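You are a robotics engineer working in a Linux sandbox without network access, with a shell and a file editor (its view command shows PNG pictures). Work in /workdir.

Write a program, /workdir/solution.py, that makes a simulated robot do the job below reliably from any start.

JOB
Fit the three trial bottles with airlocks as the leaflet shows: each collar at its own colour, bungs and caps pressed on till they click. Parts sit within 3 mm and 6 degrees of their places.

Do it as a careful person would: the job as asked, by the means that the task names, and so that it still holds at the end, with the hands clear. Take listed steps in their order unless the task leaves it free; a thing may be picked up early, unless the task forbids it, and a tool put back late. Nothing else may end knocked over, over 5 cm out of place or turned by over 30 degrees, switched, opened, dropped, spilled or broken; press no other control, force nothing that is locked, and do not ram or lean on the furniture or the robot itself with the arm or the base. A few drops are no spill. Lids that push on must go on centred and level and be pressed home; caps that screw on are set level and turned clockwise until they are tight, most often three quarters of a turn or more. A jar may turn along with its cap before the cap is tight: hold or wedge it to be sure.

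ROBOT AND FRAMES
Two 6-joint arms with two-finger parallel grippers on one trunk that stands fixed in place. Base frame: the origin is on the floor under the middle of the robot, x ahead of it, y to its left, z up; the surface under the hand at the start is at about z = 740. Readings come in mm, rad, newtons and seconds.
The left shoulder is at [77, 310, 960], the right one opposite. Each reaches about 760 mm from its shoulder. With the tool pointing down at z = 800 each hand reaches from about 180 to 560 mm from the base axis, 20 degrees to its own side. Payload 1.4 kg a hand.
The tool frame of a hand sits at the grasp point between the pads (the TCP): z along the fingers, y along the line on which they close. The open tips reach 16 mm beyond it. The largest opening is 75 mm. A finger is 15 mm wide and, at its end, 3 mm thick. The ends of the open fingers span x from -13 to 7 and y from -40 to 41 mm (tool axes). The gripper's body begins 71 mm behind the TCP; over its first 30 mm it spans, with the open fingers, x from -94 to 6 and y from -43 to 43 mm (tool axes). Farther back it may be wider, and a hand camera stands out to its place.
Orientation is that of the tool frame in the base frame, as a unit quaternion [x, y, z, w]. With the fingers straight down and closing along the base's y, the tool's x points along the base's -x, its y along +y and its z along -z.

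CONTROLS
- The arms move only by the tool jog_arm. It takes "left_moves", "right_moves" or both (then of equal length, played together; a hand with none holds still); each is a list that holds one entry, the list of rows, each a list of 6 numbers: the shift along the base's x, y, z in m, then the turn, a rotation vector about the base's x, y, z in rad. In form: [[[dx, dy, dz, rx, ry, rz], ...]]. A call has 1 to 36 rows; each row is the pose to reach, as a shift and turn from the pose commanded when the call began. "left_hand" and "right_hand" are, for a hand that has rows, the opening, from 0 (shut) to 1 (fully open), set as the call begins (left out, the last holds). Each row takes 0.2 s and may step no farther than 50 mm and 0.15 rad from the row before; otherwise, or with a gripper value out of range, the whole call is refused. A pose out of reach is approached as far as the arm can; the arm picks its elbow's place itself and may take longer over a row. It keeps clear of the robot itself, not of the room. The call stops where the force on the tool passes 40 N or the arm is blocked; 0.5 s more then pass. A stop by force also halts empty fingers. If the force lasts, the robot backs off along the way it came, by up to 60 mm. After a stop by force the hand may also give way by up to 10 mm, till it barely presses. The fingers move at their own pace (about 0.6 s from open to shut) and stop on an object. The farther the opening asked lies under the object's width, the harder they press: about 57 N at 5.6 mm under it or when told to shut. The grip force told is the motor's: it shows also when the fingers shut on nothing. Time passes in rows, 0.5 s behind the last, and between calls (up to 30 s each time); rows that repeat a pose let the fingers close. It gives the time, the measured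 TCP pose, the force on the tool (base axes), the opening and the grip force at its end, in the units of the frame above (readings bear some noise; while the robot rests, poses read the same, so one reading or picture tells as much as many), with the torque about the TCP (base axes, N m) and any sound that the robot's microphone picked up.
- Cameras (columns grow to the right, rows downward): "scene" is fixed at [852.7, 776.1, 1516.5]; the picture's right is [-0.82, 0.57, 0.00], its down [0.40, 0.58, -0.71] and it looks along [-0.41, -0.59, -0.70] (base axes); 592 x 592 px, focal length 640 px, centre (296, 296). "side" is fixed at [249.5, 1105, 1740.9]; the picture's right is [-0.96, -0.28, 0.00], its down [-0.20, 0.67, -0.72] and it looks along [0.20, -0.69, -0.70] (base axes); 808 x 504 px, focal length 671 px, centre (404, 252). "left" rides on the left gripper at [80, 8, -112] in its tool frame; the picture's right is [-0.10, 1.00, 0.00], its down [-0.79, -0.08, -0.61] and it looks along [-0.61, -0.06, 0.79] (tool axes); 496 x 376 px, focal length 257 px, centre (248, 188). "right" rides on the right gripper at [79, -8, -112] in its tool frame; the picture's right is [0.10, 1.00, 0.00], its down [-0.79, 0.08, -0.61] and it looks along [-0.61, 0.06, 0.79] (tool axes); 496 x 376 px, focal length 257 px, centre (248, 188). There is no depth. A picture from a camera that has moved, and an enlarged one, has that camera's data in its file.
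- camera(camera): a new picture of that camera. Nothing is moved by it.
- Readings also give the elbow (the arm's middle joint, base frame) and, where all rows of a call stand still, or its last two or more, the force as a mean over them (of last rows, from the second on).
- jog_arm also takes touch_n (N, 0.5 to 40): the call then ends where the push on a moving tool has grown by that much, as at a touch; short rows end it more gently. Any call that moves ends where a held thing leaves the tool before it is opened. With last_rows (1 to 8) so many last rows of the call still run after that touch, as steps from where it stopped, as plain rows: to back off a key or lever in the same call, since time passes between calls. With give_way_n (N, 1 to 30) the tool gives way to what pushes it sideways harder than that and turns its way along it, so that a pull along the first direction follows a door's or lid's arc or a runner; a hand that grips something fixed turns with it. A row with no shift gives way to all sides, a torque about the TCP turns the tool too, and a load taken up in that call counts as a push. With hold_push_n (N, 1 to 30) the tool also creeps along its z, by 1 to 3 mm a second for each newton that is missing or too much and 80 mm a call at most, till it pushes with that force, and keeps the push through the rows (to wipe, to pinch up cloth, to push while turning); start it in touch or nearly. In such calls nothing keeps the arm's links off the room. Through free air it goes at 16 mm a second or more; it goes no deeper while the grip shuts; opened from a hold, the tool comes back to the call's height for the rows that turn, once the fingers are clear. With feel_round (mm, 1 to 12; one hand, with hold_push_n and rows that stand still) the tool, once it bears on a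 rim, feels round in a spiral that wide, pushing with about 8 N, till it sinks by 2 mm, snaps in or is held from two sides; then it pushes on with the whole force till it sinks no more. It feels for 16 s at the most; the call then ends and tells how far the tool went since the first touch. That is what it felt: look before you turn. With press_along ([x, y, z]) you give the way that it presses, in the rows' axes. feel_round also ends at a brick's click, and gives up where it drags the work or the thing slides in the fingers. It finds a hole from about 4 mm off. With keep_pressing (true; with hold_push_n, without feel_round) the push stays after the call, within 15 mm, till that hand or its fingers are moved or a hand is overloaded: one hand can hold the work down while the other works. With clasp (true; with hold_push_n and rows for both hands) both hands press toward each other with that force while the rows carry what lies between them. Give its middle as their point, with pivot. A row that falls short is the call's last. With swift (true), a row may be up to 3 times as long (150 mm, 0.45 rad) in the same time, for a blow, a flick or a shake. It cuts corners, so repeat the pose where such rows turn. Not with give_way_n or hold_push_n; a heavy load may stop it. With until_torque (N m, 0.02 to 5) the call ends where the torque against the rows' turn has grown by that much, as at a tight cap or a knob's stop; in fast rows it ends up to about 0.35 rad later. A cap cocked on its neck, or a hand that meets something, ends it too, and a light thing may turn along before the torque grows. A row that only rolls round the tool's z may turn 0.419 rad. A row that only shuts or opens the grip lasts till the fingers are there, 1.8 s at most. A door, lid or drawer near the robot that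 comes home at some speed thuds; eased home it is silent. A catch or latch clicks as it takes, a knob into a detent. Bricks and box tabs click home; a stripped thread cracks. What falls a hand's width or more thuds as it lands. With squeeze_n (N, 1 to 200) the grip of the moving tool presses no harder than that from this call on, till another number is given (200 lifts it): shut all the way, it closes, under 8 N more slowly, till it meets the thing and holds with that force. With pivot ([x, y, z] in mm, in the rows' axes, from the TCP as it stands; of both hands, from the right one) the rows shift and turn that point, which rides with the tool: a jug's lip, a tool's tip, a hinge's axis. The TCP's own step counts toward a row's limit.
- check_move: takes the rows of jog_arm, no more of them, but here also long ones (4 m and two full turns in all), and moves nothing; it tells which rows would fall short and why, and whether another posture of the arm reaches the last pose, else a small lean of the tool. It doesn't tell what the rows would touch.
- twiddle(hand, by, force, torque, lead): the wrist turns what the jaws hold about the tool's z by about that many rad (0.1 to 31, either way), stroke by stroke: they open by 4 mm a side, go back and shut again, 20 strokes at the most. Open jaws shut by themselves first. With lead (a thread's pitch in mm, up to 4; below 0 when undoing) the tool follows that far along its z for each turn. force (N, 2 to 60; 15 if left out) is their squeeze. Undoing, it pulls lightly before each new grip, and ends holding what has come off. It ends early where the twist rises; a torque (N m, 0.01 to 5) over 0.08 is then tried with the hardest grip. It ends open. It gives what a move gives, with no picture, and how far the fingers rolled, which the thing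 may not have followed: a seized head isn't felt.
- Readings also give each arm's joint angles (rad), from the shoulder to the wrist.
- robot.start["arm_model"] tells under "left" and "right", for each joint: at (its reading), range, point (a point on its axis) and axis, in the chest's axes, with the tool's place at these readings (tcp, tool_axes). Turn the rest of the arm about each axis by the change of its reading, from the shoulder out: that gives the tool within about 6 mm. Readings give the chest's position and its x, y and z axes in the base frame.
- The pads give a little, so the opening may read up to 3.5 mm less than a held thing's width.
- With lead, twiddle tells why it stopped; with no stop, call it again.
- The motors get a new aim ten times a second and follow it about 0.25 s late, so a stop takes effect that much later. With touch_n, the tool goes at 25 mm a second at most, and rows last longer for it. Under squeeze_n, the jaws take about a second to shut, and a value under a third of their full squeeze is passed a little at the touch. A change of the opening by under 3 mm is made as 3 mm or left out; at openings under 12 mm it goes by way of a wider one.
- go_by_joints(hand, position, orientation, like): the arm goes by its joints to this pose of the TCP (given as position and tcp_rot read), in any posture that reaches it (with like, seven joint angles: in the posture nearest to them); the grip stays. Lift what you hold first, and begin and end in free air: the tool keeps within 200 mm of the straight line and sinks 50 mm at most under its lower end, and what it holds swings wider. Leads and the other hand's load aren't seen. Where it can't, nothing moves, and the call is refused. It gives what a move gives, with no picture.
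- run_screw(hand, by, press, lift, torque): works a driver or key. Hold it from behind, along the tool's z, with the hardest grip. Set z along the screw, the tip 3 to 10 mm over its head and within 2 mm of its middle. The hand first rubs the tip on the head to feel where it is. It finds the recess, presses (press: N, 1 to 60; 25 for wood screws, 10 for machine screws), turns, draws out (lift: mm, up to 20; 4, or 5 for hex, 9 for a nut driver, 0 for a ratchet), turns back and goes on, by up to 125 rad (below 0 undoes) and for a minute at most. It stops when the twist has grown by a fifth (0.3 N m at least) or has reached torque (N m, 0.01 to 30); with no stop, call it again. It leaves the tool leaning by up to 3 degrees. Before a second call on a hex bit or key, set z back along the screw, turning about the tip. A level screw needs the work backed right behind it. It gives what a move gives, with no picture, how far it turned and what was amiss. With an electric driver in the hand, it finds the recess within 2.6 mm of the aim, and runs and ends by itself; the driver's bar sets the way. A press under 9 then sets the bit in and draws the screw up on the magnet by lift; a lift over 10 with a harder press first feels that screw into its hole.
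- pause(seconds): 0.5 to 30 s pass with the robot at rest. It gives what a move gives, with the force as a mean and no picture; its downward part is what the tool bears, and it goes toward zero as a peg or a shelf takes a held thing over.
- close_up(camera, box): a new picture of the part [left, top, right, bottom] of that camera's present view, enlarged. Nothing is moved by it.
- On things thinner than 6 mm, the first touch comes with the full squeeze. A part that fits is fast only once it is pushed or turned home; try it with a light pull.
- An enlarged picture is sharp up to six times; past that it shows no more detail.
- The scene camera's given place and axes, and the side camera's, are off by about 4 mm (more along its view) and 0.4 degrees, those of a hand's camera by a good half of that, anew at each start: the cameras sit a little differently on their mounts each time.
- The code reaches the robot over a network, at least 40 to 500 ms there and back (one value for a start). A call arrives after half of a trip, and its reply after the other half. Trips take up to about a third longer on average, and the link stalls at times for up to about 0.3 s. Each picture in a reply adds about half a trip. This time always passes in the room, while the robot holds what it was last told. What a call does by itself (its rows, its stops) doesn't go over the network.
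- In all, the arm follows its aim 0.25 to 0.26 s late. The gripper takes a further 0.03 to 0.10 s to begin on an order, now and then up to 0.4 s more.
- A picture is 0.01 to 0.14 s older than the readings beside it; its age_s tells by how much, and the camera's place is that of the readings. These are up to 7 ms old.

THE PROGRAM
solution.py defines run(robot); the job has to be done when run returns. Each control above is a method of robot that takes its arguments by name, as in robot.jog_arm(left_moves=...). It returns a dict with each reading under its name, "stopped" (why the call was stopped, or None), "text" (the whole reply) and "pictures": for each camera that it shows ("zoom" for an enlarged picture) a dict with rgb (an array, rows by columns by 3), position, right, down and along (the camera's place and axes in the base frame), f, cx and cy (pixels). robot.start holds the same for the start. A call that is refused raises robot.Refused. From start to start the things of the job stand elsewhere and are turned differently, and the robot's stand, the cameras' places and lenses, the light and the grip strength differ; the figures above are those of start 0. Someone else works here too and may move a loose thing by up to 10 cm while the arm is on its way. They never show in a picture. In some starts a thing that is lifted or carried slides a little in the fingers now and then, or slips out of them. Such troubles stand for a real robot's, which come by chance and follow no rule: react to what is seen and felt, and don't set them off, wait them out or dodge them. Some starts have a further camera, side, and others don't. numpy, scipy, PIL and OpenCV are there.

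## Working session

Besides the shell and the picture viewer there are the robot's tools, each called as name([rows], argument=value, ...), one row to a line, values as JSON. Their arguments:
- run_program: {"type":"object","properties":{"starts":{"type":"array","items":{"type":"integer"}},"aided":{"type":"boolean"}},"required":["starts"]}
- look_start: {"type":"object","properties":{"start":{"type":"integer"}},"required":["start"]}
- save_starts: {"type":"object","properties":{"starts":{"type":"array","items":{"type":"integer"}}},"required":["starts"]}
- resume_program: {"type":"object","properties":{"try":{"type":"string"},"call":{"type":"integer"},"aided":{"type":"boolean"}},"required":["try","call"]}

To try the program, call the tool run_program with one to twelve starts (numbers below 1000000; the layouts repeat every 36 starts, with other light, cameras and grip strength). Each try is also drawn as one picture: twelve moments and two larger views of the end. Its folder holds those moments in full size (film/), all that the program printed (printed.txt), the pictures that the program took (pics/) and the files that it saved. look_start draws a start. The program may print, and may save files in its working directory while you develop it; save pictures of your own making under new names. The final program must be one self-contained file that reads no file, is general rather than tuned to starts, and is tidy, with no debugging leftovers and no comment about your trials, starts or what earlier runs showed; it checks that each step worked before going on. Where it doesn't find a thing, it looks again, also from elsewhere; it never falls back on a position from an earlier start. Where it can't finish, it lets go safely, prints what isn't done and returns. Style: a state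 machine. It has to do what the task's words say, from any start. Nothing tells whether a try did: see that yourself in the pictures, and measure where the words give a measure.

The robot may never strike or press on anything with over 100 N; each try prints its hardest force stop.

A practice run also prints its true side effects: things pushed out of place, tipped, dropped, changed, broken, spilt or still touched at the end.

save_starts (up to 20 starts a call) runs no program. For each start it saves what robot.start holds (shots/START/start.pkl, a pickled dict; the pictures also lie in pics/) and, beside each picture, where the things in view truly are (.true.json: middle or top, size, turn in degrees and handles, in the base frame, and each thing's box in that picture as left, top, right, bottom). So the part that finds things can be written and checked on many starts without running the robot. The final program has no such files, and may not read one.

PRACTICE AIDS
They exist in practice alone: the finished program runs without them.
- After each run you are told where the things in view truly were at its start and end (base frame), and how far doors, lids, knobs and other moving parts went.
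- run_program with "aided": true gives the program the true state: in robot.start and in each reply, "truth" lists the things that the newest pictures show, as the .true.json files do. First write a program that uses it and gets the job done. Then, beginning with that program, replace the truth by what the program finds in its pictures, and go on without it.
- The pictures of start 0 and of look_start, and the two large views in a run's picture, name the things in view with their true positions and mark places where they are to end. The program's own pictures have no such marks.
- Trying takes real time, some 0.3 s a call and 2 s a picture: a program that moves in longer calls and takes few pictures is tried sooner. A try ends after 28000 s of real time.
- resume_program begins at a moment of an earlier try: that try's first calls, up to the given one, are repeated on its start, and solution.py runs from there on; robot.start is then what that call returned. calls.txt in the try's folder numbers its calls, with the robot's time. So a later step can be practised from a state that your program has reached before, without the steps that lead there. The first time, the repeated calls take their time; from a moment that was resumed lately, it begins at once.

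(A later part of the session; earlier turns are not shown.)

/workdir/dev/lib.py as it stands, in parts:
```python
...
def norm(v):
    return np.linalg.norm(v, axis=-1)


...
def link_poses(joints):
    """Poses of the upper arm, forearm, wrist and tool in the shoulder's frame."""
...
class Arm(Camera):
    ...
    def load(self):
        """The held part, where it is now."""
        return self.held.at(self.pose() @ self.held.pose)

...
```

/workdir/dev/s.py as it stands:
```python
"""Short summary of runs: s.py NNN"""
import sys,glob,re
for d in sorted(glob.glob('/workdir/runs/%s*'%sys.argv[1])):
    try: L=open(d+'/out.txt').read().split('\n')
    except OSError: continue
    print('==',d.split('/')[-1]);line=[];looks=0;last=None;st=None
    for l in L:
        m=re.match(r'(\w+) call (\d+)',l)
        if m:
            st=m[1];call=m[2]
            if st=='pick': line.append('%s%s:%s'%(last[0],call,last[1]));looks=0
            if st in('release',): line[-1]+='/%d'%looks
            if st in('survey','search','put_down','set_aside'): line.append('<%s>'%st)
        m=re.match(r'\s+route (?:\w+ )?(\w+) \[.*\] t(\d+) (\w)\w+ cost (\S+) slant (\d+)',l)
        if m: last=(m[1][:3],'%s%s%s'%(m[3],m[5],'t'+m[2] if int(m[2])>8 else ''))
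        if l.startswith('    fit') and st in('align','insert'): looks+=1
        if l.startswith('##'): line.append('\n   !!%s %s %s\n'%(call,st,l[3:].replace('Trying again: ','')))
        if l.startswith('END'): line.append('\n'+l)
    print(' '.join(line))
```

run_program(starts=[78,84,96,97,99,101], aided=true)

```text
start 78: the program ran to its end; ended at 1743 s after 755 calls; force stops 0; side effects: none; picture: runs/048_start78/film.png
truly, at the start (base frame, mm): trial bottle stand middle [535.0, 137.0, 755.0], turned -162.0 degrees; amber bottle middle [738.0, 511.0, 765.0], turned -93.0 degrees; red collar middle [524.0, 467.0, 755.0], turned 133.0 degrees; airlock body middle [417.0, 9.0, 771.0], turned 72.0 degrees; airlock bell middle [507.0, -110.0, 763.0], turned 139.0 degrees; amber bottle middle [596.0, 431.0, 800.0], turned -100.0 degrees; yellow collar middle [504.0, 339.0, 755.0], turned 39.0 degrees; airlock body middle [501.0, 26.0, 755.0], turned -133.0 degrees; airlock bell middle [662.0, -47.0, 750.0], turned 93.0 degrees; amber bottle middle [686.0, 311.0, 765.0], turned 48.0 degrees; green collar middle [509.0, 562.0, 755.0], turned 18.0 degrees; airlock body middle [447.0, -107.0, 781.0], turned 88.0 degrees; airlock bell middle [660.0, -147.0, 753.0], turned 115.0 degrees; bung middle [446.0, 566.0, 762.0], turned -101.0 degrees; airlock cap middle [428.0, -45.0, 755.0], turned -90.0 degrees; bung middle [457.0, 439.0, 762.0], turned 164.0 degrees
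truly, at the end (base frame, mm): trial bottle stand middle [535.0, 137.0, 755.0], turned -162.0 degrees; amber bottle middle [616.0, 159.0, 800.0], turned -93.0 degrees; red collar middle [616.0, 159.0, 835.0], turned 105.0 degrees; airlock body middle [456.0, 106.0, 872.0], turned 88.0 degrees; airlock bell middle [536.0, 133.0, 882.0], turned 155.0 degrees; amber bottle middle [536.0, 133.0, 800.0], turned -143.0 degrees; yellow collar middle [537.0, 134.0, 835.0], turned 10.0 degrees; airlock body middle [616.0, 159.0, 872.0], turned -1.0 degrees; airlock bell middle [616.0, 159.0, 882.0], turned 9.0 degrees; amber bottle middle [456.0, 106.0, 800.0], turned 34.0 degrees; green collar middle [458.0, 105.0, 835.0], turned 156.0 degrees; airlock body middle [536.0, 133.0, 872.0], turned 105.0 degrees; airlock bell middle [456.0, 105.0, 882.0], turned 149.0 degrees; bung middle [536.0, 133.0, 850.0], turned -160.0 degrees; airlock cap middle [456.0, 106.0, 901.0], turned -73.0 degrees; bung middle [456.0, 106.0, 850.0], turned 121.0 degrees

start 84: the program ran to its end; ended at 1965 s after 904 calls; force stops 0; side effects: none; picture: runs/048_start84/film.png
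truly, at the start (base frame, mm): trial bottle stand middle [526.0, 257.0, 755.0], turned -136.0 degrees; amber bottle middle [620.0, 638.0, 800.0], turned -110.0 degrees; red collar middle [532.0, 563.0, 755.0], turned -174.0 degrees; airlock body middle [385.0, 69.0, 781.0], turned -137.0 degrees; airlock bell middle [555.0, 116.0, 750.0], turned 13.0 degrees; amber bottle middle [607.0, 543.0, 800.0], turned -90.0 degrees; yellow collar middle [509.0, 464.0, 755.0], turned 54.0 degrees; airlock body middle [708.0, -15.0, 756.0], turned 87.0 degrees; airlock bell middle [477.0, 106.0, 753.0], turned 179.0 degrees; amber bottle middle [591.0, 448.0, 800.0], turned -87.0 degrees; green collar middle [522.0, 624.0, 755.0], turned -90.0 degrees; airlock body middle [541.0, -34.0, 781.0], turned 7.0 degrees; airlock bell middle [359.0, -104.0, 753.0], turned -25.0 degrees; bung middle [387.0, 662.0, 752.0], turned 63.0 degrees; airlock cap middle [462.0, -12.0, 755.0], turned -167.0 degrees; bung middle [379.0, 528.0, 752.0], turned -152.0 degrees
truly, at the end (base frame, mm): trial bottle stand middle [526.0, 257.0, 755.0], turned -136.0 degrees; amber bottle middle [530.0, 254.0, 800.0], turned 172.0 degrees; red collar middle [588.0, 314.0, 835.0], turned 154.0 degrees; airlock body middle [469.0, 195.0, 872.0], turned -109.0 degrees; airlock bell middle [588.0, 313.0, 882.0], turned -119.0 degrees; amber bottle middle [588.0, 313.0, 800.0], turned -122.0 degrees; yellow collar middle [529.0, 254.0, 835.0], turned 21.0 degrees; airlock body middle [530.0, 254.0, 872.0], turned 155.0 degrees; airlock bell middle [470.0, 195.0, 882.0], turned -164.0 degrees; amber bottle middle [469.0, 194.0, 800.0], turned -119.0 degrees; green collar middle [468.0, 194.0, 835.0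], turned -137.0 degrees; airlock body middle [588.0, 313.0, 872.0], turned 36.0 degrees; airlock bell middle [532.0, 255.0, 882.0], turned 35.0 degrees; bung middle [588.0, 313.0, 850.0], turned -11.0 degrees; airlock cap middle [530.0, 254.0, 901.0], turned -138.0 degrees; bung middle [530.0, 254.0, 850.0], turned 176.0 degrees
Trying again: the bung is not where it was.
Trying again: the body is not in the grip.
Trying again: the body is not in the grip.
Trying again: the body is not in the grip.
Trying again: the body is not in the grip.

start 96: the program ran to its end; ended at 1434 s after 855 calls; force stops 0; side effects: none; picture: runs/048_start96/film.png
truly, at the start (base frame, mm): trial bottle stand middle [404.0, 201.0, 755.0], turned -168.0 degrees; amber bottle middle [682.0, 540.0, 766.0], turned 93.0 degrees; red collar middle [547.0, 468.0, 755.0], turned -20.0 degrees; airlock body middle [483.0, -243.0, 771.0], turned 45.0 degrees; airlock bell middle [624.0, -201.0, 753.0], turned -170.0 degrees; amber bottle middle [698.0, 434.0, 765.0], turned -85.0 degrees; yellow collar middle [506.0, 388.0, 755.0], turned 166.0 degrees; airlock body middle [286.0, -188.0, 771.0], turned -41.0 degrees; airlock bell middle [547.0, -260.0, 750.0], turned 175.0 degrees; amber bottle middle [591.0, 272.0, 766.0], turned 180.0 degrees; green collar middle [486.0, 539.0, 755.0], turned -88.0 degrees; airlock body middle [469.0, -212.0, 765.0], turned 98.0 degrees; airlock bell middle [418.0, -153.0, 763.0], turned -163.0 degrees; bung middle [366.0, 545.0, 762.0], turned 54.0 degrees; airlock cap middle [290.0, -21.0, 745.0], turned -69.0 degrees; bung middle [351.0, 451.0, 752.0], turned -121.0 degrees
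truly, at the end (base frame, mm): trial bottle stand middle [404.0, 201.0, 755.0], turned -168.0 degrees; amber bottle middle [406.0, 198.0, 800.0], turned -118.0 degrees; red collar middle [487.0, 215.0, 835.0], turned -54.0 degrees; airlock body middle [662.0, -124.0, 116.0], turned 126.0 degrees; airlock bell middle [624.0, -201.0, 753.0], turned -170.0 degrees; amber bottle middle [488.0, 215.0, 800.0], turned -114.0 degrees; yellow collar middle [406.0, 197.0, 835.0], turned 131.0 degrees; airlock body middle [406.0, 198.0, 872.0], turned 17.0 degrees; airlock bell middle [547.0, -260.0, 750.0], turned 175.0 degrees; amber bottle middle [323.0, 180.0, 800.0], turned -132.0 degrees; green collar middle [322.0, 179.0, 835.0], turned -77.0 degrees; airlock body middle [323.0, 180.0, 872.0], turned -110.0 degrees; airlock bell middle [418.0, -154.0, 763.0], turned -163.0 degrees; bung middle [323.0, 180.0, 850.0], turned -24.0 degrees; airlock cap middle [290.0, -21.0, 745.0], turned -69.0 degrees; bung middle [406.0, 198.0, 850.0], turned -139.0 degrees
Trying again: the body slipped out of the grip.
Trying again: no body was found.
Trying again: no body is in reach.
Trying again: no body was found.
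Trying again: no body was found.
Trying again: no body was found.
Trying again: no body was found.
Trying again: no body was found.
Trying again: no body was found.
Trying again: no body was found.
Not done: the body at the red label.
Not done: the bell at the red label.
Not done: the bell at the yellow label.
Not done: the bell at the green label.
Not done: the cap at the red label.
Not done: the cap at the yellow label.
Not done: the cap at the green label.

start 97: the program ran to its end; ended at 1599 s after 875 calls; force stops 0; side effects: none; picture: runs/048_start97/film.png
truly, at the start (base frame, mm): trial bottle stand middle [528.0, 249.0, 755.0], turned -178.0 degrees; amber bottle middle [572.0, 554.0, 800.0], turned -94.0 degrees; red collar middle [525.0, 455.0, 755.0], turned -169.0 degrees; airlock body middle [444.0, -156.0, 781.0], turned 103.0 degrees; airlock bell middle [539.0, -173.0, 763.0], turned -56.0 degrees; amber bottle middle [665.0, 531.0, 790.0], turned 179.0 degrees; yellow collar middle [450.0, 436.0, 755.0], turned 84.0 degrees; airlock body middle [666.0, -99.0, 771.0], turned -15.0 degrees; airlock bell middle [651.0, -40.0, 753.0], turned 10.0 degrees; amber bottle middle [687.0, 377.0, 765.0], turned 90.0 degrees; green collar middle [487.0, 558.0, 755.0], turned -94.0 degrees; airlock body middle [659.0, 18.0, 756.0], turned 90.0 degrees; airlock bell middle [376.0, 55.0, 753.0], turned 100.0 degrees; bung middle [348.0, 565.0, 754.0], turned -52.0 degrees; airlock cap middle [343.0, -8.0, 745.0], turned 133.0 degrees; bung middle [411.0, 499.0, 762.0], turned -65.0 degrees
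truly, at the end (base frame, mm): trial bottle stand middle [528.0, 249.0, 755.0], turned -178.0 degrees; amber bottle middle [445.0, 242.0, 800.0], turned -138.0 degrees; red collar middle [612.0, 248.0, 835.0], turned -137.0 degrees; airlock body middle [445.0, 242.0, 872.0], turned 151.0 degrees; airlock bell middle [527.0, 243.0, 882.0], turned -54.0 degrees; amber bottle middle [613.0, 247.0, 800.0], turned 134.0 degrees; yellow collar middle [529.0, 245.0, 835.0], turned 56.0 degrees; airlock body middle [528.0, 244.0, 872.0], turned -14.0 degrees; airlock bell middle [612.0, 248.0, 882.0], turned 66.0 degrees; amber bottle middle [528.0, 244.0, 800.0], turned -143.0 degrees; green collar middle [445.0, 242.0, 835.0], turned -121.0 degrees; airlock body middle [612.0, 247.0, 872.0], turned 44.0 degrees; airlock bell middle [445.0, 241.0, 882.0], turned 124.0 degrees; bung middle [613.0, 247.0, 850.0], turned 64.0 degrees; airlock cap middle [612.0, 247.0, 901.0], turned -149.0 degrees; bung middle [445.0, 242.0, 850.0], turned -109.0 degrees
Trying again: the bung sits badly in the grip.

start 99: the program ran to its end; ended at 1639 s after 790 calls; force stops 0; side effects: none; picture: runs/048_start99/film.png
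truly, at the start (base frame, mm): trial bottle stand middle [502.0, 170.0, 755.0], turned -174.0 degrees; amber bottle middle [616.0, 596.0, 800.0], turned -12.0 degrees; red collar middle [522.0, 489.0, 755.0], turned -95.0 degrees; airlock body middle [436.0, -113.0, 765.0], turned 175.0 degrees; airlock bell middle [530.0, 59.0, 763.0], turned -34.0 degrees; amber bottle middle [620.0, 457.0, 800.0], turned -59.0 degrees; yellow collar middle [488.0, 366.0, 753.0], turned 178.0 degrees; airlock body middle [667.0, -17.0, 771.0], turned -86.0 degrees; airlock bell middle [324.0, -139.0, 750.0], turned 130.0 degrees; amber bottle middle [694.0, 373.0, 765.0], turned -102.0 degrees; green collar middle [542.0, 607.0, 755.0], turned 110.0 degrees; airlock body middle [622.0, -173.0, 771.0], turned 130.0 degrees; airlock bell middle [641.0, -96.0, 750.0], turned -95.0 degrees; bung middle [339.0, 546.0, 752.0], turned 177.0 degrees; airlock cap middle [443.0, 54.0, 755.0], turned 133.0 degrees; bung middle [449.0, 446.0, 762.0], turned -143.0 degrees
truly, at the end (base frame, mm): trial bottle stand middle [503.0, 170.0, 755.0], turned -174.0 degrees; amber bottle middle [587.0, 175.0, 800.0], turned -66.0 degrees; red collar middle [588.0, 174.0, 835.0], turned -43.0 degrees; airlock body middle [587.0, 175.0, 872.0], turned 109.0 degrees; airlock bell middle [420.0, 158.0, 882.0], turned -44.0 degrees; amber bottle middle [420.0, 156.0, 800.0], turned -99.0 degrees; yellow collar middle [503.0, 168.0, 835.0], turned -139.0 degrees; airlock body middle [504.0, 167.0, 872.0], turned -34.0 degrees; airlock bell middle [586.0, 175.0, 882.0], turned 161.0 degrees; amber bottle middle [504.0, 168.0, 800.0], turned 38.0 degrees; green collar middle [421.0, 156.0, 835.0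], turned 55.0 degrees; airlock body middle [420.0, 157.0, 872.0], turned 165.0 degrees; airlock bell middle [503.0, 167.0, 882.0], turned -27.0 degrees; bung middle [587.0, 175.0, 850.0], turned 139.0 degrees; airlock cap middle [587.0, 175.0, 901.0], turned 139.0 degrees; bung middle [504.0, 168.0, 850.0], turned 177.0 degrees

start 101: the program ran to its end; ended at 1488 s after 782 calls; force stops 0; side effects: none; picture: runs/048_start101/film.png
truly, at the start (base frame, mm): trial bottle stand middle [372.0, 260.0, 755.0], turned 122.0 degrees; amber bottle middle [606.0, 630.0, 765.0], turned -86.0 degrees; red collar middle [419.0, 546.0, 755.0], turned -87.0 degrees; airlock body middle [612.0, 74.0, 755.0], turned -88.0 degrees; airlock bell middle [571.0, -112.0, 753.0], turned -128.0 degrees; amber bottle middle [504.0, 550.0, 800.0], turned -87.0 degrees; yellow collar middle [442.0, 462.0, 755.0], turned 103.0 degrees; airlock body middle [406.0, 32.0, 765.0], turned 91.0 degrees; airlock bell middle [551.0, -36.0, 753.0], turned -79.0 degrees; amber bottle middle [508.0, 468.0, 800.0], turned -87.0 degrees; green collar middle [450.0, 635.0, 755.0], turned 0.0 degrees; airlock body middle [407.0, -93.0, 781.0], turned -4.0 degrees; airlock bell middle [263.0, 25.0, 753.0], turned -37.0 degrees; bung middle [299.0, 681.0, 754.0], turned -22.0 degrees; airlock cap middle [315.0, 75.0, 755.0], turned -70.0 degrees; bung middle [244.0, 595.0, 752.0], turned 149.0 degrees
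truly, at the end (base frame, mm): trial bottle stand middle [372.0, 260.0, 755.0], turned 122.0 degrees; amber bottle middle [322.0, 329.0, 800.0], turned -165.0 degrees; red collar middle [414.0, 186.0, 835.0], turned -84.0 degrees; airlock body middle [368.0, 257.0, 872.0], turned -100.0 degrees; airlock bell middle [368.0, 257.0, 882.0], turned -131.0 degrees; amber bottle middle [369.0, 258.0, 800.0], turned -130.0 degrees; yellow collar middle [368.0, 259.0, 835.0], turned 76.0 degrees; airlock body middle [322.0, 329.0, 872.0], turned 20.0 degrees; airlock bell middle [411.0, 186.0, 882.0], turned -91.0 degrees; amber bottle middle [412.0, 187.0, 800.0], turned -114.0 degrees; green collar middle [322.0, 329.0, 835.0], turned -144.0 degrees; airlock body middle [412.0, 187.0, 872.0], turned 32.0 degrees; airlock bell middle [323.0, 328.0, 882.0], turned 24.0 degrees; bung middle [412.0, 187.0, 850.0], turned -118.0 degrees; airlock cap middle [412.0, 187.0, 901.0], turned -68.0 degrees; bung middle [322.0, 329.0, 850.0], turned 90.0 degrees
Trying again: the bottle sits badly in the grip.
```

```bash
cd /workdir; python3 dev/s.py 048 | grep -A12 "start84\|start96" | cut -c1-600; grep -B32 -A4 "slipped" runs/048_start96/out.txt | cut -c1-250
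```

```text
== 048_start84
<survey> bot82:l23/4 bot110:l35/4 bot139:l45/5 col171:l11/4 col199:l23/4 col227:l23/4 bun255:l11/3 bun290:l11/4 
   !!324 approach the bung is not where it was.
 <search> <survey> bun383:l65t61/3 bod425:l11/4 bod456:l35/4 bod490:r136t89 
   !!490 pick the body is not in the grip.
 <search> bod510:l136t89 
   !!510 pick the body is not in the grip.
 <search> bod534:l135t90 
   !!534 pick the body is not in the grip.
 <search> <survey> bod591:r127t89 
   !!591 pick the body is not in the grip.
 <search> bod609:r119t88 <put_down> bod629:l65t90/5 bel668:l11/4 bel702:l23/4 bel734:l89t90 <put_down> bel753:l65t89/3 cap788:l11/4 cap828:l23/4 cap867:l35/4 
END fitted 18 hitches 0 real=2291 cpu=580
== 048_start96
<survey> bot82:l65t90/4 bot111:l130t88 <put_down> bot129:r65t91/4 bot160:l139t88 <put_down> bot178:r64t92/4 col206:l0/4 col236:l0/4 col264:l11/5 bun295:l0/3 bun331:l11/3 bun367:l65t90/3 bod401:l23/4 bod432:r35 
   !!437 carry the body slipped out of the grip.
 <search> <survey> bod492:l36t89/11 
   !!542 choose no body was found.
 <survey> 
   !!582 choose no body is in reach.
 <survey> 
   !!621 choose no body was found.
 <survey> 
   !!659 choose no body was found.
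 <survey> 
   !!699 choose no body was found.
    jog 406 l [ 290.9 -177.2  831.8] lag [-0.4  0.2  4.6] F [ 0.6 -0.3 -3.4] w 31.6 7.4
carry call 406 t=772 real=876 cpu=182
    regard 407 body d [-2.5  0.1  2.2  0.2 -1.7 -0.1]
watch call 409 t=778 real=882 cpu=183
align call 410 t=784 real=887 cpu=183
    fit 412 v2 body m0.44/1116 bung m0.51/1660 rel [-10.2   1.5  44.1] 2.3deg base [ 3.9  1.1 -0.2] ERR [-0.5  0.5  1.4] tilt 2
    fit 415 v2 body m0.39/1108 bung m0.47/1656 rel [-0.4  0.9 28.8] 0.9deg base [-0.1 -0.7  0.2] ERR [-0.7 -0.2  0.1] tilt 1
insert call 415 t=790 real=901 cpu=187
    jog 416 l [403.4 204.9 901.3] lag [ 2.   0.4 -0.9] F [-0.7  0.8  2.7] w 31.6 7.5
    fit 418 v2 body m0.38/996 bung m0.37/1549 rel [-0.3  0.4 13.8] 1.3deg base [ 0.9 -0.  -0.6] ERR [-0.7  0.7  1.1] tilt 1
    jog 419 l [402.6 204.5 891. ] lag [ 2.4  0.3 -1. ] F [-0.3  0.   2.6] w 31.6 7.5
    fit 421 v2 body m0.37/978 bung m0.40/1487 rel [0.4 0.3 2.6] 2.7deg base [-0.6 -0.1  0.3] ERR [0.4 0.3 0.9] tilt 1
release call 421 t=797 real=918 cpu=191
    jog 422 l [404.  205.3 890.7] lag [ 0.3 -0.1  0.1] F [-3.8  1.1 -3.1] w 31.6 7.4
    jog 423 l [403.9 205.2 890.9] lag [ 0.4  0.  -0.1] F [-0.9 -0.3 -0.4] w 40.6 0.1
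    jog 424 l [378.1 212.3 954.3] lag [-1.4  0.7  1.1] F [ 0.8  0.1 -3.7] w 40.6 0.1
check call 424 t=804 real=924 cpu=191
    fit 427 v3 body m0.46/1500 bung m0.40/1696 rel [-0.3  0.4  0.4] 1.3deg base [ 1.  -0.1  1.1] ERR [-0.5  0.5  0.7] tilt 0
choose call 427 t=804 real=927 cpu=193
    route body [ 486.4 -236.6  771.5] t0 right cost 3.7 slant 36 tilt 35 back 67 trim [0. 0. 0.] -> ('body', 'green')
approach call 427 t=804 real=927 cpu=193
    fit 432 v2 body m0.45/1352 d [ 2.3 -7.1  0.1 -0.6 -0.3  1.8]
    route body [ 486.4 -236.6  771.5] t0 right cost 4.2 slant 35 tilt 35 back 67 trim [-2.3  7.1 -0.1] -> ('body', 'green')
pick call 432 t=815 real=935 cpu=195
    jog 433 r [ 468.6 -219.5  815.2] lag [-0.4  0.8 -2.2] F [-0.1  0.8  3. ] w 42.5 0.1
    jog 434 r [ 482.6 -231.5  787.9] lag [ 0.9  0.1 -1.4] F [-5.3 -1.   2.3] w 42.5 0.1
    jog 435 r [ 484.1 -231.   789.4] lag [-1.  -0.7 -1.4] F [-3.3 -1.4  0.2] w 42.5 0.1
    jog 436 r [ 484.1 -230.6  789.5] lag [-1.  -1.1 -1.5] F [ 0.6  0.  -0.4] w 31.8 8.0
    jog 437 r [ 484.4 -229.8  834.3] lag [-0.7 -0.9  2.5] F [ 2.2  0.5 -4.8] w 31.8 7.7
carry call 437 t=826 real=942 cpu=195
    regard 438 body d [ 1.2 -0.2 -2.   1.1  0.8 -0.8]
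    jog 439 r [ 492.4 -160.7  895. ] lag [-169.9  342.6   46.7] F [-0.8 -1.  -0.4] w 8.9 0.0 heard: thud stopped in row 7 (right hand): the held thing left the tool; the commanded pose is now the measured one
## Trying again: the body slipped out of the grip.
recover call 439 t=830 real=946 cpu=196
search call 441 t=833 real=948 cpu=196
    found 6 
survey call 449 t=840 real=955 cpu=197
```

```bash
cd /workdir; ls runs/048_start96 runs/048_start96/film; sed -n '437,441p' runs/048_start96/calls.txt | cut -c1-300; grep -B6 -A3 "not in the grip" runs/048_start84/out.txt | cut -c1-220; cat dev/p.py; cat src/60_planning.py
```

```text
runs/048_start96:
calls.txt
ck
data.pkl
film
film.png
jogs.pkl
out.txt
ov
pics
printed.txt
solution.py

runs/048_start96/film:
00_0s.png
01_53s.png
02_112s.png
03_160s.png
04_254s.png
05_363s.png
06_557s.png
07_779s.png
08_987s.png
09_1120s.png
10_1280s.png
11_1434s.png
437 826.3 s jog_arm
438 826.3 s close_up
439 829.6 s jog_arm
440 830.8 s jog_arm
441 833.2 s jog_arm
    jog 492 r [658.7 -24.4 770.7] lag [1.5 1.6 5.7] F [12.2  5.4 -3.5] w 21.3 0.1
    jog 493 r [658.9 -24.9 771.6] lag [-0.9  1.3  3.2] F [12.5  5.3 -3.8] w 21.3 0.0
    jog 494 r [673.8 -20.7 765.7] lag [-4.4 -2.  -6.1] F [-14.4  -6.4   3.3] w 21.3 0.1
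    jog 495 r [675.7 -20.4 769.6] lag [-4.  -1.4 -6.2] F [1.8 2.1 1.8] w 21.3 0.1
    jog 496 r [674.1 -20.7 767.3] lag [-2.4 -1.1 -3.9] F [4.  1.8 1. ] w 0.0 42.0
    jog 497 r [672.8 -21.3 765.6] lag [-1.1 -0.5 -2.2] F [ 8.4  3.9 -0.1] w 21.0 0.0
## Trying again: the body is not in the grip.
recover call 497 t=1016 real=1165 cpu=281
search call 498 t=1019 real=1166 cpu=281
    found 6 body [716 -18 756] t88 0.37
--
    jog 512 l [663.5 -10.4 770.9] lag [ 1.9 -0.4  3.8] F [ 9.  -4.7 -2.1] w 25.2 0.0
    jog 513 l [663.1 -11.3 771. ] lag [ 3.  -0.3  4.2] F [ 7.7 -4.1 -2.2] w 25.2 0.0
    jog 514 l [677.2 -13.7 764.6] lag [-3.8  0.8 -5.3] F [-14.6   7.1   2.3] w 25.2 0.1
    jog 515 l [679.6 -15.6 768.6] lag [-3.6  2.5 -5.5] F [-2.7  0.9  1.4] w 25.2 0.2
    jog 516 l [677.2 -13.8 764.4] lag [-1.1  0.7 -1.3] F [ 5.7 -2.5 -0.9] w 0.8 0.0
    jog 517 l [677.1 -14.  764.4] lag [-1.   0.9 -1.3] F [-0.4 -0.2  0.9] w 24.8 0.0
## Trying again: the body is not in the grip.
recover call 517 t=1068 real=1231 cpu=300
search call 518 t=1071 real=1232 cpu=300
    found 6 body [715 -18 756] t89 0.65
--
    jog 536 l [664.8 -10.6 774.6] lag [-3.1  0.5 -5.3] F [-13.    6.7   2.6] w 19.7 0.1
    jog 537 l [664.2 -11.9 773.8] lag [-2.5  1.8 -4.7] F [-11.8   6.3   3. ] w 19.7 0.1
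    jog 538 l [674.9 -13.9 763.4] lag [-0.9  2.2 -4.7] F [-14.5   6.5   3.2] w 19.7 0.1
    jog 539 l [671.7 -12.8 758.3] lag [ 3.5 -1.2  4.3] F [ 9.1 -5.8 -2.5] w 19.7 0.0
    jog 540 l [676.8 -15.3 766.3] lag [-1.6  1.3 -3.8] F [-5.7  2.5  0.7] w 0.0 15.0
    jog 541 l [672.7 -13.1 759.3] lag [ 2.5 -0.9  3.2] F [-5.7  2.4 -1.1] w 21.0 0.1
## Trying again: the body is not in the grip.
recover call 541 t=1126 real=1291 cpu=320
search call 542 t=1128 real=1293 cpu=320
    found 6 body [716 -53 756] t89 0.64
--
    jog 593 r [674.7 -64.  781.5] lag [-1.9 -0.  -1.7] F [-3.6 -0.6  0.7] w 27.0 0.2
    jog 594 r [669.  -64.7 773.9] lag [2.5 2.7 5.5] F [12.3  3.5 -3.4] w 27.0 0.0
    jog 595 r [686.9 -55.9 765.8] lag [-3.3 -0.2 -5.8] F [-14.1  -4.6   2.9] w 27.0 0.0
    jog 596 r [686.8 -55.8 764.7] lag [-3.7 -0.5 -5.6] F [-13.8  -4.8   4. ] w 27.0 0.0
    jog 597 r [687.3 -55.6 765.7] lag [-4.2 -0.7 -6.6] F [7.3 1.6 0.7] w 8.5 13.4
    jog 598 r [688.2 -56.1 766.3] lag [-5.1 -0.2 -7.2] F [-2.5 -1.6  1. ] w 27.4 0.0
## Trying again: the body is not in the grip.
recover call 598 t=1229 real=1390 cpu=347
search call 599 t=1232 real=1391 cpu=347
    found 5 body [721 -57 756] t88 0.56
import sys,glob,cv2,numpy as np
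run=sys.argv[1];ims=[];d='/workdir/runs/%s/'%run
calls=[int(l.split()[0]) for l in open(d+'calls.txt') if l.split()[-1] in('camera','close_up')]
files=sorted((f for f in glob.glob(d+'pics/*.png') if '/000_' not in f),key=lambda f:int(f.split('/')[-1].split('_')[0]))
if len(calls)!=len(files): print('mismatch',len(calls),len(files))
M=dict(zip(calls,files))
for c in sys.argv[2:]:
    im=cv2.imread(M[int(c)]);im=cv2.resize(im,(420,318),interpolation=cv2.INTER_AREA);cv2.putText(im,c,(5,20),0,0.7,(0,255,0),2);ims.append(im)
while len(ims)%4: ims.append(0*ims[0])
cv2.imwrite('/workdir/tmp/m.jpg',np.vstack([np.hstack(ims[i:i+4]) for i in range(0,len(ims),4)]),[1,88])
# ---------------------------------------------------------------------------------------------
# Paths and viewpoints
# ---------------------------------------------------------------------------------------------

JOINT_LEVERS = np.array([450, 420, 330, 230, 170, 110])
SIGHT = turn(EY, -14 * DEG)
RANDOM = np.random.default_rng(0)


def travel(start, end):
    """A measure in mm of how far the arm moves between two sets of joint angles."""
    return norm((end - start) * JOINT_LEVERS)


def own_gap(centres, radii):
    """The room between a hand and its own upper arm, given the arm's balls."""
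    upper = -len(UPPER_ARM_BALLS)
    hand = slice(2 * len(FINGER_BALLS), upper - len(FOREARM_BALLS) - len(WRIST_BALLS))
    apart = norm(centres[..., hand, None, :] - centres[..., None, upper:, :])
    return (apart - radii[hand, None] - radii[upper:]).min((-2, -1))


class Space:
    """The free space of an arm among obstacles, with its fingers as they are and what it holds."""

    def __init__(self, arm, obstacles):
        self.arm, self.obstacles, held = arm, obstacles, arm.held
        self.load = np.zeros((0, 3)) if held is None else apply(held.pose, held.shape.surface(9))

    def gaps(self, joints, enough=30.0):
        centres, radii = self.arm.balls(joints, self.arm.width)
        moving, own = -len(UPPER_ARM_BALLS), own_gap(centres, radii)
        centres = np.concatenate([centres[:, :moving], apply(self.arm.pose(joints), self.load)], -2)
        radii = np.r_[radii[:moving], np.ones(len(self.load))]
        return np.minimum(clearance(centres, radii, self.obstacles, enough), own + 5)

    def free(self, start, end, margin):
        """Whether the straight way keeps the margin, or near a tighter end about as much as it."""
        length = travel(start, end)
        far = np.linspace(0, length, int(length / 14) + 3)
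        gaps = self.gaps(start + far[:, None] / max(length, 1e-6) * (end - start))
        needed = np.minimum(gaps[0] + 0.15 * far, gaps[-1] + 0.15 * (length - far)) - 1
        return (gaps >= np.minimum(needed, margin)).all()

    def detours(self, ends, count):
        """Clear waypoints: above and behind the ends, and at random round about them."""
        poses = self.arm.pose(ends)
        raised = [shift(up * UP) @ poses @ shift(-back * UP)
                  for up, back in ((50, 0), (110, 0), (180, 0), (0, 60), (60, 60), (130, 80))]
        joints, room = self.arm.solve(np.concatenate(raised))
        mixed = ends[0] + RANDOM.uniform(-0.1, 1.1, (count, 6)) * (ends[1] - ends[0])
        mixed += RANDOM.normal([0, -0.35, 0, 0.2, 0, 0], [0.25, 0.25, 0.35, 0.35, 0.25, 0.3], (count, 6))
        joints = np.vstack([joints[room > 0], mixed[self.arm.solve(self.arm.pose(mixed))[1] > 0.03]])
        return joints[self.gaps(joints) > 22]

    def path(self, start, end, margin):
        """The corners of a short free way, or None."""
        if self.free(start, end, margin):
            return [end]
        for count in (30, 120):
            nodes = np.vstack([start, end, self.detours(np.array([start, end]), count)])
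            lengths, checked = travel(nodes[:, None], nodes) + 60, set()
            for _ in range(150):
                total, before = dijkstra(lengths, indices=1, return_predecessors=True)
                if not np.isfinite(total[0]):
                    break
                way = [0]
                while way[-1] != 1:
                    way.append(before[way[-1]])
                for a, b in zip(way, way[1:]):
                    if (a, b) not in checked and not self.free(nodes[a], nodes[b], margin):
                        lengths[a, b] = lengths[b, a] = np.inf
                        break
                    checked.add((a, b))
                else:
                    return list(nodes[way[1:]])
        return None

    def viewpoints(self, points, distances, slants, past=12.0):
        """Clear postures that have these points before the camera: joints, share shown, slant.

        What stands within `past` of a point isn't counted as hiding it.
        """
        headings, rolls = np.arange(16) * np.pi / 8, np.arange(12) * np.pi / 6
        distance, slant, heading, roll = np.reshape(np.meshgrid(distances, slants, headings, rolls), (4, -1))
        sights = (leaning(points.mean(0), heading, np.pi - slant) @ turn(UP, roll)
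                  @ shift(-distance[:, None] * UP))
        joints, room = self.arm.solve(sights @ inverse(shift(self.arm.mount[:3, 3]) @ SIGHT))
        usable = np.flatnonzero(room > 0.05)
        usable = usable[self.gaps(joints[usable]) > 22]
        cameras = self.arm.pose(joints[usable]) @ self.arm.mount
        local = apply(inverse(cameras), points)
        across, down = np.moveaxis(local[..., :2] / local[..., 2:], -1, 0)
        shown = (abs(across) < 0.93) & (abs(down) < 0.7) & (local[..., 2] > 0)
        shown &= (down < -0.15) | (abs(across) > 0.5 + 0.6 * down)
        rays = cameras[:, None, :3, 3] - points
        rays = points + past * unit(rays) + np.linspace(0, 0.6, 16)[:, None, None, None] * rays
        solid = [thing for thing in self.obstacles if thing.kind not in ("unknown", "table")]
        shown &= (clearance(rays[..., None, :], 0, solid, 1.0) > 0).all(0)
        return joints[usable], shown.mean(1), slant[usable]
```

View /workdir/runs/048_start96/film.png

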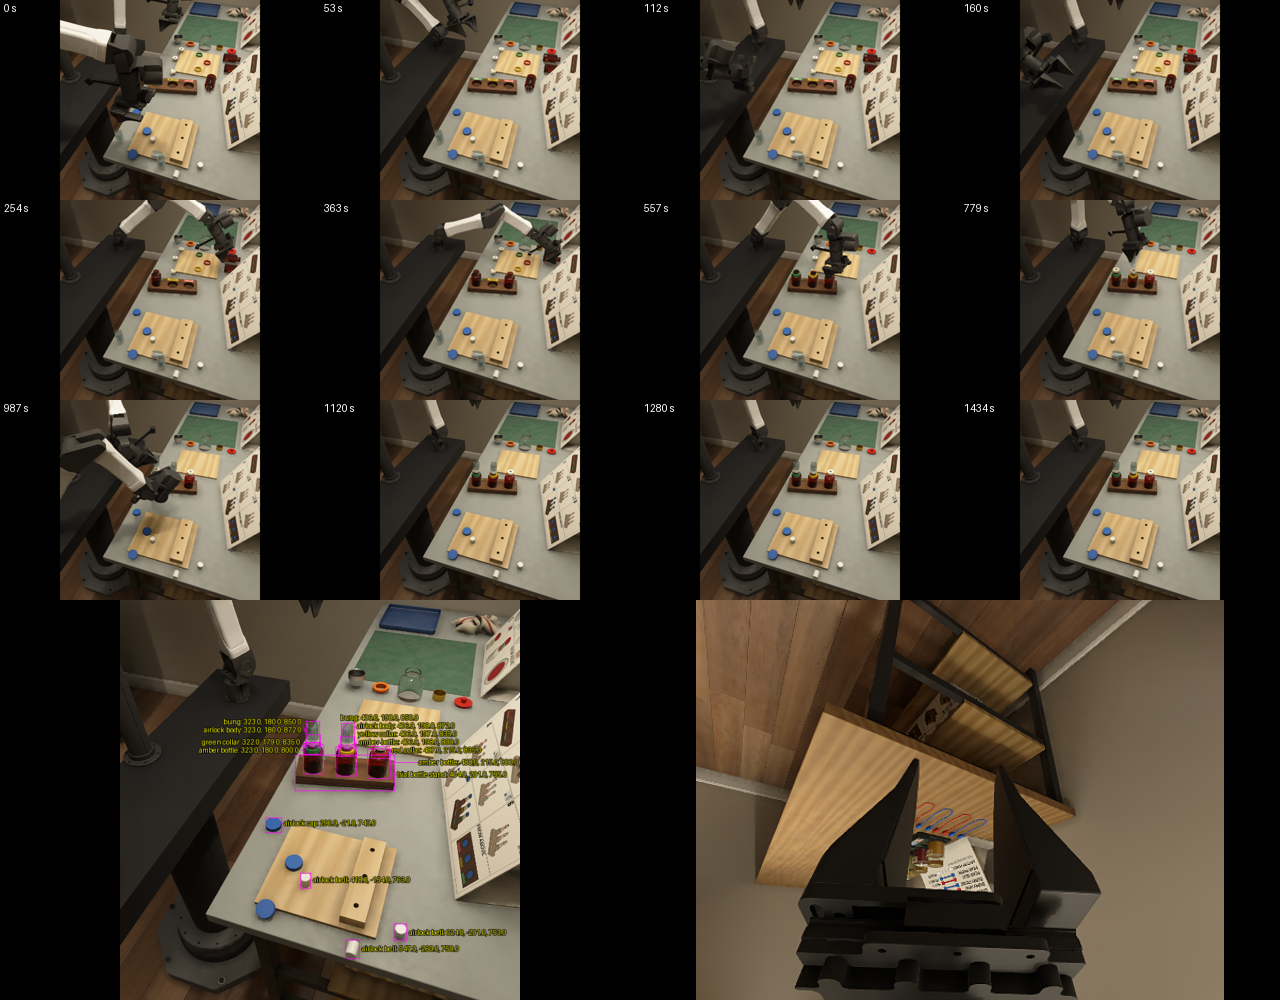

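```bash
cd /workdir/dev; cat t_osc.py | head -30; cat > t_y.py <<'X'
from drive import *
import glob
R=[]
for f in sorted(glob.glob('/workdir/runs/04[4-8]*/jogs.pkl')):
    for n,st,fn,arm,q0,a0,path,q1 in pickle.load(open(f,'rb')):
        if fn=='grip' and st in('pick','approach','release','put_down') and abs(path[-1]-a0).max()<1e-6:
            d=(link_poses(q1)[-1]-link_poses(q0)[-1])[:3,3];R.append((norm(d),*q0,st=='pick',int(f.split('start')[1].split('/')[0]),n))
R=np.array(R);print(len(R))
for lo,hi in zip((0.3,.6,.7,.8,.9,1,1.2,1.5,2),(.6,.7,.8,.9,1,1.2,1.5,2,3)):
    s=(R[:,3]>=lo)&(R[:,3]<hi)
    if s.any(): print(lo,s.sum(),np.percentile(R[s,0],[50,75,90,97,100]))
np.set_printoptions(precision=2)
print(R[np.argsort(-R[:,0])[:22]])
X
python3 t_y.py
```

```text
from drive import *
import glob
d=sorted(glob.glob('/workdir/runs/%s*'%sys.argv[1]))[0];a,b=map(int,sys.argv[2:4])
JL=pickle.load(open(d+'/jogs.pkl','rb'))
job,_,_=unpickle(sorted(glob.glob(d+'/ck/*'))[3]);A={x.name:x for x in job.rig.arms}
for n,st,c,nm,q0,a0,path,q in JL:
    if a<=n<=b:
        arm=A[nm];print(n,st,c,nm[0],'asked',(arm.pose(q0+path[-1]-a0)-arm.pose(q0))[:3,3],'got',(arm.pose(q)-arm.pose(q0))[:3,3],'lag',(path[-1]-q)/DEG*10,'runup',np.sign(path[len(path)//3]-path[-1]).astype(int))
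1550
0.3 9 [1.1 1.2 2.7 5.6 6.8]
0.6 7 [4.2 5.4 6.1 6.1 6.1]
0.7 32 [1.8 2.7 5.  8.6 9.9]
0.8 38 [1.4 2.7 4.8 5.8 6.1]
0.9 60 [1.  2.1 3.  4.3 5.9]
1 221 [0.7 1.4 2.2 3.7 5.2]
1.2 405 [0.7 1.3 1.9 2.8 4.5]
1.5 499 [0.6 1.2 1.8 2.4 4.2]
2 279 [0.7 1.2 1.7 2.3 3.2]
[[  9.88  -0.48   1.32   0.77   0.16  -0.12  -0.58   1.    84.   540.  ]
 [  8.45  -0.48   1.32   0.75   0.16  -0.11  -0.58   1.    84.   541.  ]
 [  6.84   0.     1.01   0.56   1.2   -0.04   0.03   0.    84.   422.  ]
 [  6.13  -1.08   1.26   0.84   0.38  -0.77  -1.13   1.    96.   498.  ]
 [  6.12  -0.01   0.87   0.68   1.16   0.04   0.02   0.    73.   710.  ]
 [  6.07  -0.59   0.84   0.69   1.23   0.01  -0.02   0.    39.   712.  ]
 [  5.88  -0.23   1.07   0.93   1.19  -0.85  -1.91   0.   116.   145.  ]
 [  5.84  -0.45   1.25   0.82   0.31  -0.11  -0.57   1.    97.   526.  ]
 [  5.83  -0.65   1.21   0.84   0.28  -0.11  -0.09   1.    74.   467.  ]
 [  5.24   0.03   1.11   1.17   0.08  -0.56  -0.52   1.   115.   417.  ]
 [  5.16  -0.5    1.34   0.71   0.21  -0.22  -0.68   1.    84.   516.  ]
 [  5.02  -0.79   1.22   0.7    0.54   0.02  -0.02   1.   116.   527.  ]
 [  4.91  -1.14   1.05   1.06   0.58  -0.05  -0.07   1.    74.   575.  ]
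 [  4.85  -0.67   1.17   0.88   0.57  -0.35  -0.52   1.   101.   591.  ]
 [  4.79   0.5    1.21   0.85   0.4   -0.05   0.6    1.   101.   146.  ]
 [  4.71  -1.     1.05   0.98   0.79   0.1    0.58   0.   141.   193.  ]
 [  4.7   -0.79   1.23   0.68   0.57   0.02  -0.02   1.    44.   472.  ]
 [  4.56  -0.24   1.23   0.78   0.75   0.51   0.96   1.    74.   507.  ]
 [  4.51  -0.97   1.01   1.21   0.36  -0.09  -0.09   1.   122.   516.  ]
 [  4.51  -0.66   1.25   0.7    0.37   0.11   0.07   1.    44.   541.  ]
 [  4.38  -0.85   0.91   1.24   0.57  -0.01  -0.01   1.   101.   423.  ]
 [  4.37  -1.18   0.93   1.23   0.37  -0.04  -0.15   0.    39.   716.  ]]
```

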